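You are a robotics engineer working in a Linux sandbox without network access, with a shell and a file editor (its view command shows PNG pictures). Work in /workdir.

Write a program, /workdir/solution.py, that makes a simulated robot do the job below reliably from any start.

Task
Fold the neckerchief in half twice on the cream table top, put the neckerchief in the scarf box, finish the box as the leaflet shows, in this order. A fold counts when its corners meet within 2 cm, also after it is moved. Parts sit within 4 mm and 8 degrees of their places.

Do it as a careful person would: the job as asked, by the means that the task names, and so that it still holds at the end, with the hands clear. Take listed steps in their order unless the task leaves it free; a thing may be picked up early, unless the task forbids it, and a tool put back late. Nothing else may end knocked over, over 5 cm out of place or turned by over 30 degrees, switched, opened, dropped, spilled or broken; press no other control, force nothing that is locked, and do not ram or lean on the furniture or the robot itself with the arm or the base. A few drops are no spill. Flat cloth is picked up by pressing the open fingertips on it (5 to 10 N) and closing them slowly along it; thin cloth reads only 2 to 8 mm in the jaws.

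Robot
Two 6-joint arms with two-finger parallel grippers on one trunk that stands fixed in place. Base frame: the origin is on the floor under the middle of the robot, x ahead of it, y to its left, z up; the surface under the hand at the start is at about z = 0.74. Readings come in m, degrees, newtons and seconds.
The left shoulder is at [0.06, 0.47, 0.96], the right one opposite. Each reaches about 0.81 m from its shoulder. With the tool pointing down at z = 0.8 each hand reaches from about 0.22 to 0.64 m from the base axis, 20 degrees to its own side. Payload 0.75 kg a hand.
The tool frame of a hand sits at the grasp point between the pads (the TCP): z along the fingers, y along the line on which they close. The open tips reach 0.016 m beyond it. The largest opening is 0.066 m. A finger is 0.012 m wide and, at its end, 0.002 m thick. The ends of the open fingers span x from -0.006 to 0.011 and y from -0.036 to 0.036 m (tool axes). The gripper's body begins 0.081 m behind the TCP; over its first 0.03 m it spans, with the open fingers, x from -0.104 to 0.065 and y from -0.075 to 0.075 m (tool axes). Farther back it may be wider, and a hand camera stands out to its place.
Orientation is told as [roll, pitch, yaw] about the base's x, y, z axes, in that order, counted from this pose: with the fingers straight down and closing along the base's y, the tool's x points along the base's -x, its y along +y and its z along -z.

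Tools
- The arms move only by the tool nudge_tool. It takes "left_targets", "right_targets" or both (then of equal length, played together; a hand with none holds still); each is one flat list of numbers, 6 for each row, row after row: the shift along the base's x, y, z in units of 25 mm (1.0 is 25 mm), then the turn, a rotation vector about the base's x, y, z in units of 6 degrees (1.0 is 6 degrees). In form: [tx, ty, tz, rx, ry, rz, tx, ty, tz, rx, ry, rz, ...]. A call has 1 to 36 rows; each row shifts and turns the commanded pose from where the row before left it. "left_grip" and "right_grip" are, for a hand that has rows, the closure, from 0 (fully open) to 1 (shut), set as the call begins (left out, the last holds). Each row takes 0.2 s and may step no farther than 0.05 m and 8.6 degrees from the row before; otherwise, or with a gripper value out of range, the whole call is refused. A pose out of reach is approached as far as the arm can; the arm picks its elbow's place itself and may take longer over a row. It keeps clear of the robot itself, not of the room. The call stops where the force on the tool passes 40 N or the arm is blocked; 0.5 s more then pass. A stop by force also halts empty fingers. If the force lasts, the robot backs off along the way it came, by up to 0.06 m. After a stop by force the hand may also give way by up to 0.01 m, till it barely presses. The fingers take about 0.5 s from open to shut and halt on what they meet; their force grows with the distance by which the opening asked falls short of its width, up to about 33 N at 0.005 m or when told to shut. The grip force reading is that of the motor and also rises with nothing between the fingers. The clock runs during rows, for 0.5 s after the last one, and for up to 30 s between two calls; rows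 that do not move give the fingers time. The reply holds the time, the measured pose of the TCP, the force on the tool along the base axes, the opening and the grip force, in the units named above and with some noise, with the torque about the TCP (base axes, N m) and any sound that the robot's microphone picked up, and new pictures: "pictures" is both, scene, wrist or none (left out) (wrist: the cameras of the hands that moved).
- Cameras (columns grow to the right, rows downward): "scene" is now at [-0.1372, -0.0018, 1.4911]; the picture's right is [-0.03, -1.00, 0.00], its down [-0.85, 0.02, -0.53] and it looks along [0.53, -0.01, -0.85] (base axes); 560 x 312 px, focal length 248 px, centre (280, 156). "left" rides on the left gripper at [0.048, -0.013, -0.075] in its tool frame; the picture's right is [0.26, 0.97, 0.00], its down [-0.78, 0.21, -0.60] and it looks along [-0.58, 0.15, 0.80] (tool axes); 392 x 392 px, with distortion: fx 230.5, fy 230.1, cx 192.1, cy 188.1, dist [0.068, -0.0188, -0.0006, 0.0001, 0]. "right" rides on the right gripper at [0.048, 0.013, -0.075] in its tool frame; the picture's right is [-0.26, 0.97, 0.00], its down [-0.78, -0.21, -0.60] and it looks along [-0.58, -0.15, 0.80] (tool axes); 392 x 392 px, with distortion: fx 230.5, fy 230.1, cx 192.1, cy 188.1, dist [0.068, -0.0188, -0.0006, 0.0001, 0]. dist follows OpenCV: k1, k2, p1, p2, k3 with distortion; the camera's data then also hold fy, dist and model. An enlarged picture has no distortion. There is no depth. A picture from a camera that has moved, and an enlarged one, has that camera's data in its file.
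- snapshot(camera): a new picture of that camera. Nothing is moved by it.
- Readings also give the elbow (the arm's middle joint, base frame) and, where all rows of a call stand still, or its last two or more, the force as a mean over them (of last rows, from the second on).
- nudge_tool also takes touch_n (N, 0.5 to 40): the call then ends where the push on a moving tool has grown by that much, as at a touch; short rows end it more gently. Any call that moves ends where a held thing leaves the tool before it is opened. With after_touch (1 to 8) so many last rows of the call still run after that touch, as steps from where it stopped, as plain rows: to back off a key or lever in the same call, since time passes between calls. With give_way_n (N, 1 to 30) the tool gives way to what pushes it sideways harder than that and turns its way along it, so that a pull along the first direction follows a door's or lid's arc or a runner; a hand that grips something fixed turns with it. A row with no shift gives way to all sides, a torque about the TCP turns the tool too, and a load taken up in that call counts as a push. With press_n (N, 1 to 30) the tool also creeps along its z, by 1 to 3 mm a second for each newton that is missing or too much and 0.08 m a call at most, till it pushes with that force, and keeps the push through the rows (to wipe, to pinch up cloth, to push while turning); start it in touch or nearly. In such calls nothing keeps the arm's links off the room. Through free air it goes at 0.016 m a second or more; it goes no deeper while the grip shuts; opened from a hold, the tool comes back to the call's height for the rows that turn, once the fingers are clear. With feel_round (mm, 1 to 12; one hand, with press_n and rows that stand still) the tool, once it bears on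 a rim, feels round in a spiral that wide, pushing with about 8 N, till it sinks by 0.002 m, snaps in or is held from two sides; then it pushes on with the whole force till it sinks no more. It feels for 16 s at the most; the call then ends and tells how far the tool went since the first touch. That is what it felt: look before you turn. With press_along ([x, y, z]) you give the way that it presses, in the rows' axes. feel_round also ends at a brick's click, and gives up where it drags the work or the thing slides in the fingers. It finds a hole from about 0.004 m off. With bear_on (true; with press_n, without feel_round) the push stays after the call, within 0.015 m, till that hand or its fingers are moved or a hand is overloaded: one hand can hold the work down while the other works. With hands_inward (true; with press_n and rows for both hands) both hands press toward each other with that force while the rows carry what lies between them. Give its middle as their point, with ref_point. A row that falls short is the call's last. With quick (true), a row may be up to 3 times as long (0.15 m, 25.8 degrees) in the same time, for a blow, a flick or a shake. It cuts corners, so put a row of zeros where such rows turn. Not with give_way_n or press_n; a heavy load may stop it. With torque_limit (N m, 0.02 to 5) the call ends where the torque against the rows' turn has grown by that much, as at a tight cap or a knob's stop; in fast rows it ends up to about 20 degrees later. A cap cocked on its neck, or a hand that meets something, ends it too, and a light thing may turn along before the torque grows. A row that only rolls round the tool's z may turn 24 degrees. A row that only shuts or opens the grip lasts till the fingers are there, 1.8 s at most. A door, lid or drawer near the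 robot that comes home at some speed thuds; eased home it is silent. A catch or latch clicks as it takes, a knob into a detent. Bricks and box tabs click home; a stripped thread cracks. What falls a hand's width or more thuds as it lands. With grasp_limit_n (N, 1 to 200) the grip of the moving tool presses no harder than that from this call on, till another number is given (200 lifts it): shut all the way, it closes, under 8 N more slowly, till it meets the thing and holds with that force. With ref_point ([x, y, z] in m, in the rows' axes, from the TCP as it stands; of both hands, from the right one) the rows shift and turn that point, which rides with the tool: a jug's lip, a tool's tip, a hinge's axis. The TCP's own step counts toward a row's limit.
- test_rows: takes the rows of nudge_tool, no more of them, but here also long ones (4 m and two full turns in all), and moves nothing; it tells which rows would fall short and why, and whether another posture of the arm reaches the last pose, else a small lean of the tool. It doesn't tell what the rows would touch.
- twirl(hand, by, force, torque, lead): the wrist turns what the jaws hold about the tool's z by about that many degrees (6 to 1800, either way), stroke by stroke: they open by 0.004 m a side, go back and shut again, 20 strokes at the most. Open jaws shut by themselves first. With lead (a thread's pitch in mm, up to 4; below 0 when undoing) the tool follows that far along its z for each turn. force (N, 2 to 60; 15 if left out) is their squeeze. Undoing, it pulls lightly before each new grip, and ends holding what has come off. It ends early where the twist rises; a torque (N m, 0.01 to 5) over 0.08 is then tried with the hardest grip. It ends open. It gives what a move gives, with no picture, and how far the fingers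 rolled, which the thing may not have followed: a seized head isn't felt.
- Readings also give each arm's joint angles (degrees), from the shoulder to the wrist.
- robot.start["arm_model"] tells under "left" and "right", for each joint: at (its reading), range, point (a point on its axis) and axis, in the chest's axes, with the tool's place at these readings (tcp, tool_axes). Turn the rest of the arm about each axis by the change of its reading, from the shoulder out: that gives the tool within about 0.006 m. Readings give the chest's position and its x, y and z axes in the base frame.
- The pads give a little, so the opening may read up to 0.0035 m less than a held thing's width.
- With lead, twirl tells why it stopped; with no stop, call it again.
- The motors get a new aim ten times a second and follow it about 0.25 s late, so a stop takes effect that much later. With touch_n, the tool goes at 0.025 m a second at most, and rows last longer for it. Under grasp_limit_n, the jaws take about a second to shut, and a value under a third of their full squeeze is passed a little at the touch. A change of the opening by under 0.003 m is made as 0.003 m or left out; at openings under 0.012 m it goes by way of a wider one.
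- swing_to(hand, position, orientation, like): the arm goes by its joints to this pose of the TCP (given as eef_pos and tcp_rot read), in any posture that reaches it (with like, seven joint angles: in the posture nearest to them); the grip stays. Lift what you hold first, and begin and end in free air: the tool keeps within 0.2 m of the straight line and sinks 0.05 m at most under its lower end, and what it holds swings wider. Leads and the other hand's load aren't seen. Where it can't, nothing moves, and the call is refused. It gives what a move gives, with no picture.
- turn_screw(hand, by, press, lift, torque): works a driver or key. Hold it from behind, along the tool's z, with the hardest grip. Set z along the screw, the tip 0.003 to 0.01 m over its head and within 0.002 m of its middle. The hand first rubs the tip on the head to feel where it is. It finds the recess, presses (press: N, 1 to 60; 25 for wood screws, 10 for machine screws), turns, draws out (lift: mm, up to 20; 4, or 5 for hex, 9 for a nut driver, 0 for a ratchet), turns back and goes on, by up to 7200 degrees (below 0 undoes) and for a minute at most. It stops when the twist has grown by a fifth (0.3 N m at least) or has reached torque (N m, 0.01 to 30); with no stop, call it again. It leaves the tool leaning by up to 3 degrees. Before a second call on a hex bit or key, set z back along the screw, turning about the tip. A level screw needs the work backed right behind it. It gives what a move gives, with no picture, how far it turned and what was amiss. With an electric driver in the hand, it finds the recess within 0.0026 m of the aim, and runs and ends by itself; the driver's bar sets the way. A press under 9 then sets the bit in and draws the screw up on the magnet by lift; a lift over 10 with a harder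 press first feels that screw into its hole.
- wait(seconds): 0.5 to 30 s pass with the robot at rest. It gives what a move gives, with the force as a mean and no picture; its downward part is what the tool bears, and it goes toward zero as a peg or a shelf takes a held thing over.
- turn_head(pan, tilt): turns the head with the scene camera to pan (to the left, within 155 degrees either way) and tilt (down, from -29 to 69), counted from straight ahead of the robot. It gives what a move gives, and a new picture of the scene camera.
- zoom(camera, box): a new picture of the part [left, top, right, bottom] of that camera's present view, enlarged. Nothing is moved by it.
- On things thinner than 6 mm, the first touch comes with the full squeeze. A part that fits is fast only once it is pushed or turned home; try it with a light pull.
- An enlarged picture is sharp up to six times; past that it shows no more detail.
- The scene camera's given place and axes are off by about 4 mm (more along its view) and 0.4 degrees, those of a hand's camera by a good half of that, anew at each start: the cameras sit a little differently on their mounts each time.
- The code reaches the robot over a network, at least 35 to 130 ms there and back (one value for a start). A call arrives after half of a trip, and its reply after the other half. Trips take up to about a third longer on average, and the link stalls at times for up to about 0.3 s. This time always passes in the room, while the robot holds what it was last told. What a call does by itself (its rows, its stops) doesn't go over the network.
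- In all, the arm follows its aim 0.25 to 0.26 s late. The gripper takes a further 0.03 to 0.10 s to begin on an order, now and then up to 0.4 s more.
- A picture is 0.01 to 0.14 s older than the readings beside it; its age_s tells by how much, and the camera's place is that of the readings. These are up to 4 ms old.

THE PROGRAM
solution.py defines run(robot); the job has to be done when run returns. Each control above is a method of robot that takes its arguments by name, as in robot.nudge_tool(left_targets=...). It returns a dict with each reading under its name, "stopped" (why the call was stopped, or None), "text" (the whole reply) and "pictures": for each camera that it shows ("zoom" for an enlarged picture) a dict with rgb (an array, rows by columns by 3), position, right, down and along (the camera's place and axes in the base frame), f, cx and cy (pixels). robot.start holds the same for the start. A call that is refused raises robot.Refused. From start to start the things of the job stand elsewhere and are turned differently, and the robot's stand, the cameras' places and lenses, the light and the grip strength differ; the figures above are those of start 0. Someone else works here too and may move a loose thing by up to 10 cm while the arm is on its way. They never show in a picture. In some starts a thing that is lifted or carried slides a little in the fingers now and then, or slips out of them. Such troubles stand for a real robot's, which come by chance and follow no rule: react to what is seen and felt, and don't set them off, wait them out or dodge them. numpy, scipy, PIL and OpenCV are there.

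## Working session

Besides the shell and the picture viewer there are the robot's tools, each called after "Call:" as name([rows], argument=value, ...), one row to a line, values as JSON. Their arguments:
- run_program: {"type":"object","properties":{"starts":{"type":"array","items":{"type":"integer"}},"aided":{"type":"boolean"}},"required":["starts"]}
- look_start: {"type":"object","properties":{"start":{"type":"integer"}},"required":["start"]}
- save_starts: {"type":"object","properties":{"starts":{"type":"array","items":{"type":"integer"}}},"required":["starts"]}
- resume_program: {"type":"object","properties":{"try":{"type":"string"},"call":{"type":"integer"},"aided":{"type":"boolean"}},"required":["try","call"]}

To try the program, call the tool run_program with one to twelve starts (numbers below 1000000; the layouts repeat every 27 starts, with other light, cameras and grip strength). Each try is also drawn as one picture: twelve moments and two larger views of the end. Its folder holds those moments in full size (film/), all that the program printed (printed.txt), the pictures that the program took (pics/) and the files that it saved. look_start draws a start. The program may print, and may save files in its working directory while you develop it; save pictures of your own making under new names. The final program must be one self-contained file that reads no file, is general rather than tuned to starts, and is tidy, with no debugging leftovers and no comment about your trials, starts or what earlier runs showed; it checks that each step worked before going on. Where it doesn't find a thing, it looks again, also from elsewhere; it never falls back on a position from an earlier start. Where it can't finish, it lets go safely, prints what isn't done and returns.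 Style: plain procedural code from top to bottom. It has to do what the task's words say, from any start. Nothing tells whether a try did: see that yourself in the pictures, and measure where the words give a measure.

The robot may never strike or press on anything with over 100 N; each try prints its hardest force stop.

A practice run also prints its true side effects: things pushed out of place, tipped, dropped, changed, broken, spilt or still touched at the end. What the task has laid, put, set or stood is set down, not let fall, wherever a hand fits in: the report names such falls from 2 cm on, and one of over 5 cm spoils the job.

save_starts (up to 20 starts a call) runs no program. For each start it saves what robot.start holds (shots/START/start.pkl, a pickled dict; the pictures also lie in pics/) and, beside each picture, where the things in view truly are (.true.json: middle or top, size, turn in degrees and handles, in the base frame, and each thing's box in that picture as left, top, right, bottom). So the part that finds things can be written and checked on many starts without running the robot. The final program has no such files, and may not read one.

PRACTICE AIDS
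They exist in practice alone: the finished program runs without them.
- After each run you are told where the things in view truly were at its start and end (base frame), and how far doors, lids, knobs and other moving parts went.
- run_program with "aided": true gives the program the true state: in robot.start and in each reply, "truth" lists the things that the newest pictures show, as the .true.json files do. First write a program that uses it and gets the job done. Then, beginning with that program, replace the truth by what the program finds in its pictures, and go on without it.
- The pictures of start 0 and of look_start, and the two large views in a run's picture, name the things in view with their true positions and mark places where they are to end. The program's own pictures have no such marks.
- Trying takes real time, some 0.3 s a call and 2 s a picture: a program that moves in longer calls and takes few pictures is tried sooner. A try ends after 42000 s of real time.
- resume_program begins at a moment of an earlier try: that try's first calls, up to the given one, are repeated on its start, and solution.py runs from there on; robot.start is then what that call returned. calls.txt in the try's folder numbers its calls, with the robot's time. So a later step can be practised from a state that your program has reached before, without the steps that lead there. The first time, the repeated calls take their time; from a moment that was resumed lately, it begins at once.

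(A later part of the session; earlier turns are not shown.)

```bash
cd /workdir; ls; ls dev; wc -l dev/*.py
```

```text
dev
pics
runs
shots
solution.py
start0
tmp
arm.py
base0.py
build.py
ed.py
m_all.py
m_cal.py
m_g.py
m_look.py
m_t.py
m_u.py
m_x.py
m_y.py
mock.py
off.py
p1_core.py
p2_calib.py
p3_see.py
p4_gifts.py
p5_lid.py
p6_print.py
p7_cloth.py
p7b_fold.py
p7c_job.py
p8_dev.py
vis.py
x_util.py
    14 dev/arm.py
    38 dev/base0.py
    12 dev/build.py
     8 dev/ed.py
    17 dev/m_all.py
    15 dev/m_cal.py
    12 dev/m_g.py
    16 dev/m_look.py
    14 dev/m_t.py
    12 dev/m_u.py
    30 dev/m_x.py
     9 dev/m_y.py
    37 dev/mock.py
    66 dev/off.py
   445 dev/p1_core.py
   217 dev/p2_calib.py
   171 dev/p3_see.py
   457 dev/p4_gifts.py
   171 dev/p5_lid.py
   205 dev/p6_print.py
   372 dev/p7_cloth.py
   330 dev/p7b_fold.py
   178 dev/p7c_job.py
    83 dev/p8_dev.py
    67 dev/vis.py
    13 dev/x_util.py
  3009 total
```

```bash
cd /workdir; cat dev/p7b_fold.py
```

```text
# ---------------------------------------------------------------- folding

MIDDLE_HOLD = np.array([CLOTH / 2, 0.014])
MIDDLE_PATCHES = [patch((CLOTH / 2 - half, CLOTH / 2 + half), (0.006, depth)) for half, depth in ((0.06, 0.15), (0.09, 0.18), (0.045, 0.21))]


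def ahead():
    """How much farther off than usual the table begins."""
    return max(W["near"] - 0.222, 0.0)


def edge_middle(plan, edge):
    """The sheet at the middle of an edge, set along it by the dots and by the stripe's length from the corners."""
    sheet, stripe = edge[3, 0], 0.0172
    middle = on_sheet(sheet, (CLOTH / 2, stripe))
    fits = [fit_print(plan, sheet, uv) for uv in MIDDLE_PATCHES]
    shifts = [0.0] + [(on_sheet(fit, (CLOTH / 2, stripe)) - middle) @ sheet[1] for fit, miss in fits if miss < 0.15]
    for first, way in ((0, 1), (6, -1)):
        if all((i, 0) in edge for i in range(first, 3, way)):
            points = [on_sheet(edge[i, 0], (NODES[i] - way * (NODES[0] - stripe) * (i == first), stripe)) for i in range(first, 3 + way, way)]
            shifts.append(way * (CLOTH / 2 - stripe - sum(map(dist, points, points[1:]))))
    note("middle", np.array(shifts) * 1000)
    return np.vstack([sheet[0] + np.median(shifts) * sheet[1], sheet[1:]])


def pinch_pair(plan, spots, exact=False):
    """Both hands pinch their spots (xy, yaw, lean), after a close look."""
    hover(spots)
    seen = {hand: close_look(hand, plan, spot[0]) for hand, spot in spots.items()}
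    return all(xy is not None for xy in seen.values()) and pinch({hand: (seen[hand], *spots[hand][1:]) for hand in spots}, 0.0, exact)


def middle_spots(plan, edges):
    """Pinches (xy, yaw, lean) for both hands at the middles of two opposite edges; None if there are none."""
    choices = []
    for pair in zip(edges, edges[2:] + edges[:2]):
        if all((3, 0) in edge for edge in pair) and pair[0][3, 0][2] @ heading(-90) > 0.6:
            sheets = {hand: edge_middle(plan, edge) for hand, edge in zip(HANDS, pair)}
            spots, total = {}, 0
            for hand, sheet in sheets.items():
                xy = on_sheet(sheet, MIDDLE_HOLD)
                cost, yaw, lean = pinch_choice(hand, xy, sheet[1], bearing(sheet[2]))
                spots[hand], total = (xy, yaw, lean), total + cost
            choices.append((total, spots))
    cost, spots = min(choices, key=lambda choice: choice[0], default=(np.inf, None))
    return spots if cost < 4 else None


def bar_poses(grips, x, y, height, line, rolls, toes=(0, 0)):
    """The hands' poses at the ends of a fold that runs from the right hand to the left one in the direction `line`.

    grips: each hand's distance from the fold's middle and its yaw from `line`.
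    rolls: the hands' turns about the fold; toes: their leans toward its middle.
    """
    poses = {}
    for hand, roll, toe in zip(HANDS, np.broadcast_to(rolls, 2), toes):
        half, yaw = grips[hand]
        point = above(np.array([x, y]) + SIDE[hand] * half * heading(line), height)
        R = turn(np.append(-np.radians(roll) * heading(line), 0)) @ tool_pose(point, line + yaw, -SIDE[hand] * toe, line)[:3, :3]
        poses[hand] = frame(point - TIP * R[:, 2], R)
    return poses


def fold_pose(xy, height, line, roll, toe):
    """The right hand's pose on a fold that it holds alone."""
    return bar_poses(dict.fromkeys(HANDS, (0.0, 180)), *xy, height, line, roll, (0, toe))["right"]


def carry_bar(grips, path, step=0.03, **options):
    """Takes the fold through (x, y, height, line, rolls, toes); tells whether it has got there and is still held."""
    poses = [bar_poses(grips, *point) for point in path]
    glide({hand: [both[hand] for both in poses] for hand in HANDS}, step, **options)
    note("bar", [((pose(hand) - poses[-1][hand])[:3, 3] * 1000).round() for hand in HANDS], [opening(hand) for hand in HANDS])
    return holds_cloth(*HANDS) and all(gap(pose(hand), poses[-1][hand])[0] < 0.04 for hand in HANDS)


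def lay_bar(grips, path, tag):
    """Lets the cloth hang still at the path's first point, then lays it down briskly, so that its hems do not tuck under."""
    if not carry_bar(grips, path[:1], rest=8):
        return False
    oc("hang" + tag)
    mark("hang" + tag)
    return carry_bar(grips, path[1:], 0.125, swivel=18.0, quick=True, rest=1)


def leave_fold(*hands):
    still(hands, 3, dict.fromkeys(hands, 0.02))
    glide({hand: [shifted(pose(hand), -0.03 * pose(hand)[:3, 2]), shifted(pose(hand), -0.05 * pose(hand)[:3, 2] + 0.04 * UP)]
           for hand in hands}, step=0.012)


FIRST_LAY = [(0.59, 0.185, 95), (0.51, 0.165, 100), (0.435, 0.13, 95), (0.393, 0.09, 78), (0.373, 0.055, 60), (0.361, 0.03, 46),
             (0.355, 0.016, 36)]


def first_fold(plan, spots):
    """Lifts the cloth by the middles of two edges, so that it hangs double, and lays it down toward the robot."""
    if not pinch_pair(plan, spots, True):
        return False
    left, right = (spots[hand][0] for hand in HANDS)
    middle, line = (left + right) / 2, wrap(bearing(left - right) - 90) + 90
    grips = {hand: (0.182, 180 * round((yaw - line) / 180)) for hand, (_, yaw, _) in spots.items()}
    out, y = ahead(), W["fold line"]
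    lay = [(x + out, y, height, 90, roll, (-5, -5)) for x, height, roll in FIRST_LAY]
    if not carry_bar(grips, [(*middle, 0.12, line, 0), (*middle, 0.24, line, 10), (0.48 + out, y, 0.25, 90, 24), (0.55 + out, y, 0.24, 90, 70), lay[0]]):
        return False
    if not lay_bar(grips, lay, "A"):
        return False
    carry_bar(grips, [(0.32 + out, y, 0.014, 90, 18), (0.262 + out, y, 0.014, 90, 0)], 0.015)
    meet("laidA")
    leave_fold(*HANDS)
    return True


def cloth_ends(plan, start, way):
    """How far the cloth goes on from a point in this way."""
    filled = cloth_outline(plan)[1].astype(np.float32)
    steps = np.arange(0, 0.25, 0.001)
    inside = map_coordinates(filled, ((start + steps[:, None] * unit(way) - plan["low"]) / plan["cell"]).T, order=1)
    return float(steps[np.argmax(np.r_[inside[:-1], 0] < 0.5)])


def lower_edge(plan, xy, way):
    """How far from xy the cloth ends in this way, between the fingers."""
    steps = np.arange(-0.02, 0.03, 0.0005)
    points = xy + steps[:, None, None] * way + np.linspace(-0.018, 0.018, 37)[:, None] * [-way[1], way[0]]
    red = map_coordinates(plan["red"].astype(np.float32), np.moveaxis((points - plan["low"]) / plan["cell"], -1, 0), order=1)
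    return float(steps[red.mean(1) > 0.5].max(initial=steps[0]))


def pinch_step(plan, xy, out):
    """The right hand pinches both layers at their open edge. On two free layers it would take only the upper one.

    So the leaning tips stand on the strip by which the lower layer juts out, and its ridge lifts the upper one into the pads.
    """
    yaw = bearing(out)
    axes, aim = np.array([out, heading(yaw + 90)]), np.array([0.008, -0.0015])
    lean = next((lean for lean in (30, 34, 38) if reaches("right", tool_pose(above(xy + out * 0.02, 0.0), yaw, lean))), 42)
    hover({"right": (xy, yaw, lean)})
    xy = close_look("right", plan, xy)
    if xy is None:
        return False
    for within in (1.0, 1.1, 1.25, 1.5, 1.8):
        press_on({"right": (xy + aim @ axes, yaw, lean)}, 0.005)
        view = hand_view("right")
        strip = lower_edge(cloth_plan(view, xy - 0.06, xy + 0.06, cell=0.001), xy, out)
        miss = axes @ (apply(pose("right"), [0.0095, 0, TIP])[:2] - xy) - [np.clip(strip - 0.0035, strip / 2, 0.006), 0]
        dump("step", (view, xy, out))
        note("step", strip * 1000, miss * 1000)
        if strip < 0.002:
            return False
        if (abs(miss) < within * np.array([0.0016, 0.0022])).all():
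            gather(["right"])
            dump("drawn", see_cloth()["view"]); meet("drawn")  # DEV
            return holds_cloth("right")
        aim -= np.clip(0.8 * miss, -0.006, 0.006)
    return False


# Way still to go, height, rolls and toes.
SECOND_LAY = [(0.235, 0.208, 78, (12, 15)), (0.15, 0.18, 82, (12, 15)), (0.077, 0.128, 78, (14, 15)), (0.038, 0.09, (56, 70), (14, 15)),
              (0.018, 0.055, (34, 62), (12, 13)), (0.006, 0.03, (16, 56), (10, 11)), (0.0, 0.018, (6, 50), (10, 10))]


def second_lay(y):
    """The way of a fold that runs away from the robot at y: it is turned aslant, where both hands can roll back, and laid."""
    *end, line = (np.interp(y, (-0.075, -0.045, 0.047), values)
                  for values in ((0.39, 0.387, 0.355), (-0.08, -0.045, 0.025), (123, 130, 137)))
    return [(*(end + way * heading(line - 90)), height, line, rolls, toes) for way, height, rolls, toes in SECOND_LAY]


def second_fold(plan, rim, spine, out):
    """Lifts the doubled cloth by the middles of its open edge and of its fold, and lays it down again."""
    if not pinch_step(plan, rim, out):
        return False
    yaw, aside = bearing(out), 41 + 250 * rim[1]
    glide({"right": [fold_pose(tips("right")[:2], 0.016, yaw + 180, aside, 8)]}, step=0.01, rest=1)
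    xy = spine + out * 0.011
    lean = next((lean for lean in (0, 4) if reaches("left", tool_pose(above(xy, 0.0), yaw, lean))), 8)
    hover({"left": (xy, yaw, lean)}, 0.1)
    seen = close_look("left", plan, xy)
    press_true({"left": (xy if seen is None else seen, yaw, lean)}, 0.002)
    length = dist(tips("left")[:2], tips("right")[:2])
    gather(["left"])
    note("length", length)
    mark("heldB")
    if not holds_cloth(*HANDS):
        return False
    grips = dict.fromkeys(HANDS, (length / 2, 180))
    middle, lay = (tips("left") + tips("right"))[:2] / 2, second_lay(W["fold line"])
    if not carry_bar(grips, [(*middle, 0.06, yaw + 180, (0, aside), (lean, 8)), (*(middle + [0.005, 0.01]), 0.13, 180, (-5, aside + 10), (4, 8)),
                             (*(middle + [0.02, 0.025]), 0.22, 170, (0, aside + 20), (5, 10)),
                             (*lay[1][:2], 0.235, lay[0][3] + 5, (40, 68), (10, 15))]):
        return False
    for lower in (0.0, 0.007, -0.007, 0.0):
        if not carry_bar(grips, [(*lay[0][:2], 0.23, *lay[0][3:])]):
            return False
        if not lay_bar(grips, [(x, y, height - lower * (height > 0.15), *rest) for x, y, height, *rest in lay], "B"):
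            return False
        meet("laidB")
        mark("laidB")
        if hems_lie_true(lay[0][3]):
            break
        if not carry_bar(grips, [(x, y, height + 0.04, *rest) for x, y, height, *rest in lay[:0:-1]]):
            return False
    leave_square()
    return True


def hems_lie_true(line):
    """Whether the lower half of the square, which is still held, juts out a little: it has not tucked under."""
    plan, back = see_cloth(), heading(line + 90)
    dump("laidB", plan["view"])
    for sheet in (way for sheet, _ in find_corners(plan, 0.5) for way in (sheet, flipped(sheet))):
        if sheet[2] @ back > 0.8 and sheet[1] @ heading(line) > 0.8:
            jut = overhang(plan, sheet[0], -sheet[2], sheet[1])
            note("HEMS", jut * 1000, overhang(plan, sheet[0], -sheet[1], sheet[2]) * 1000)
            return 0.001 < jut < 0.013
    note("HEMS none")
    return False


def leave_square():
    """Lets go of the square, drawn round a little so that its closed corner lies well clear of the robot."""
    leave_fold("left")
    *_, line, (_, roll), (_, toe) = second_lay(W["fold line"])[-1]
    glide({"right": [fold_pose(tips("right")[:2] + 0.07 * heading(line - 145), 0.016, line + 18, roll - 14, toe)]}, step=0.012)
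    leave_fold("right")


SCOOP_SPAN = 0.034


def scoop_pose(xy, way, lean):
    """The pose in which the lower fingertip stands on the table at xy and points this way."""
    T = tool_pose(above(xy, 0.0), way + 90, lean, way)
    return shifted(T, (SCOOP_SPAN / 2 + 0.002) * T[:3, 1] * np.sign(T[2, 1]) + 0.002 * UP)


def scoop(target, inward):
    """The right hand slides one finger under the cloth as far as `target`, about in the direction `inward`, and shuts."""
    blocks = blocks_but("cloth")
    for lean, way in ((lean, inward + by) for lean in (45, 35) for by in (0, -10, 10, -20, 20, -30, 30, -40)):
        over = tool_pose(above(target - 0.02 * heading(way), 0.1), way + 90, 20, way)
        start, end = scoop_pose(target - 0.044 * heading(way), way, lean), scoop_pose(target, way, lean)
        if (outward("right", target) - way > 20 and clearance(gripper_points(start, SCOOP_SPAN), blocks) > 0.018
                and reaches("right", over) and reaches("right", over, shifted(start, UP * 0.06), start, end, margin=-0.1)):
            break
    else:
        raise Trouble("the folded neckerchief cannot be reached")
    swing({"right": over}, grips={"right": SCOOP_SPAN})
    come_down({"right": start}, SCOOP_SPAN)
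    still(["right"], 6, press_n=3, press_along=[0, 0, -1])
    note("scoop", target, inward, way, lean, (pose("right") - start)[:3, 3] * 1000)
    peek("scoop", ["right"])
    step = np.r_[(end - pose("right"))[:2, 3] / 16, 0, 0, 0, 0]
    nudge({"right": [step] * 16 + [np.zeros(6)] * 2}, press_n=3, press_along=[0, 0, -1])
    note("slid", (pose("right") - end)[:3, 3] * 1000)
    peek("slid", ["right"])
    still(["right"], 10, {"right": 0}, press_n=3, press_along=[0, 0, -1], grasp_limit_n=8)
    note("scooped", opening("right"))
    lift(["right"], 0.02)
    note("raised", opening("right"))
    return holds_cloth("right")


TRAIL = 0.14                                # the square swings round behind the hand like a trailer of this length
BOX_WAY = [(0.04, 0.08), (0.04, 0.045), (-0.055, -0.051)]       # this and the next are in the box's frame
COMPARTMENT, COMPARTMENT_HALF, BOX_FLOOR = np.array([-0.029, 0.0]), 0.123, 0.004


def overhang(plan, corner, way, across):
    """How far lower layers jut out in this way at a corner of the upper one."""
    outline = plan["low"] + cloth_outline(plan)[0] * plan["cell"] - corner
    outline = outline[(abs(outline @ unit(across)) < 0.03) & (outline @ unit(way) > -0.03)]
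    return float(np.percentile(outline @ unit(way), 90)) if len(outline) else np.inf


def share_covered(plan):
    return cloth_outline(plan)[1].sum() * (plan["cell"] / CLOTH) ** 2


def square_in_box():
    """Of a cloth that lies well folded at the box: the shift that would centre it, and its turn from the walls. Otherwise None."""
    view = look_at(carton_corners("box", W["box"]), 0.02)
    plan = cloth_plan(view, W["box"][:2] - [0.2, 0.2], W["box"][:2] + [0.16, 0.22], BOX_FLOOR + 0.003)
    dump("boxed", view)
    sheets = flat_part(plan, [sheet for sheet, _ in find_corners(plan, 0.5)])
    if (0, 0) not in sheets or len(sheets) < 3 or share_covered(plan) > 0.32:
        return None
    corner, u, v = sheets[0, 0]
    juts = overhang(plan, corner, -u, v), overhang(plan, corner, -v, u)
    sheet = sheets.get((1, 1), sheets[0, 0])
    shift = apply(flat_frame(W["box"]), [*COMPARTMENT, 0])[:2] - on_sheet(sheet, (CLOTH / 4, CLOTH / 4))
    turned = wrap(bearing(sheet[1] + sheet[2]) - 45 - W["box"][2], 90)
    note("IN BOX", np.array(juts) * 1000, len(sheets), share_covered(plan), shift * 1000, turned)
    return (shift, turned) if max(juts) < 0.018 else None


def draw_into_box(trailing):
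    """The right hand draws the square, whose middle lies in the direction `trailing` from it, over the box's wall.

    It never pushes the cloth, and the last stretch, across the compartment, turns the square in line with the walls.
    """
    box, xy = flat_frame(W["box"]), tips("right")[:2]
    twist, path = yaw_of("right") - trailing, []
    goals = apply(box, np.c_[BOX_WAY, np.zeros(len(BOX_WAY))])[:, :2]
    for goal in goals:
        while dist(xy, goal) > 0.008 and len(path) < 120:
            turned = np.clip(wrap(bearing(xy - goal) - trailing), -75, 75)
            xy = xy - 0.01 * heading(trailing + turned)
            trailing += np.degrees(0.01 / TRAIL * np.sin(np.radians(turned)))
            to_wall = apply(np.linalg.inv(box), [*xy, 0])[1] - SHAPES["box"][0][1]
            height = min(np.interp(to_wall, (0.03, 0.13), (0.075, 0.03)), np.interp(dist(xy, goals[-1]), (0, 0.15), (0.028, 0.075)))
            yaw = np.clip(trailing + twist, *outward("right", xy) + np.array([-155, 155]))
            path.append((*xy, height, yaw))
    path = leaning_poses("right", path[1::2] + path[-1:])
    note("draw", len(path), trailing)
    for part in (path[:1], path[1:]):
        glide({"right": part}, step=0.021, rest=1)
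        if not holds_cloth("right") or gap(pose("right"), part[-1])[0] > 0.03:
            return
    square = square_in_box()
    shift = 0.025 * unit(goals[-1] - goals[-2]) if square is None else square[0]
    xy = np.clip(apply(np.linalg.inv(box), [*(tips("right")[:2] + shift), 0])[:2], (-0.1, -0.098), (0.0, 0.0))
    glide({"right": [tool_pose(above(apply(box, [*xy, 0]), 0.022), yaw)]}, step=0.01, rest=1)
    still(["right"], 3, {"right": 0.02})
    lift(["right"], 0.08)
```

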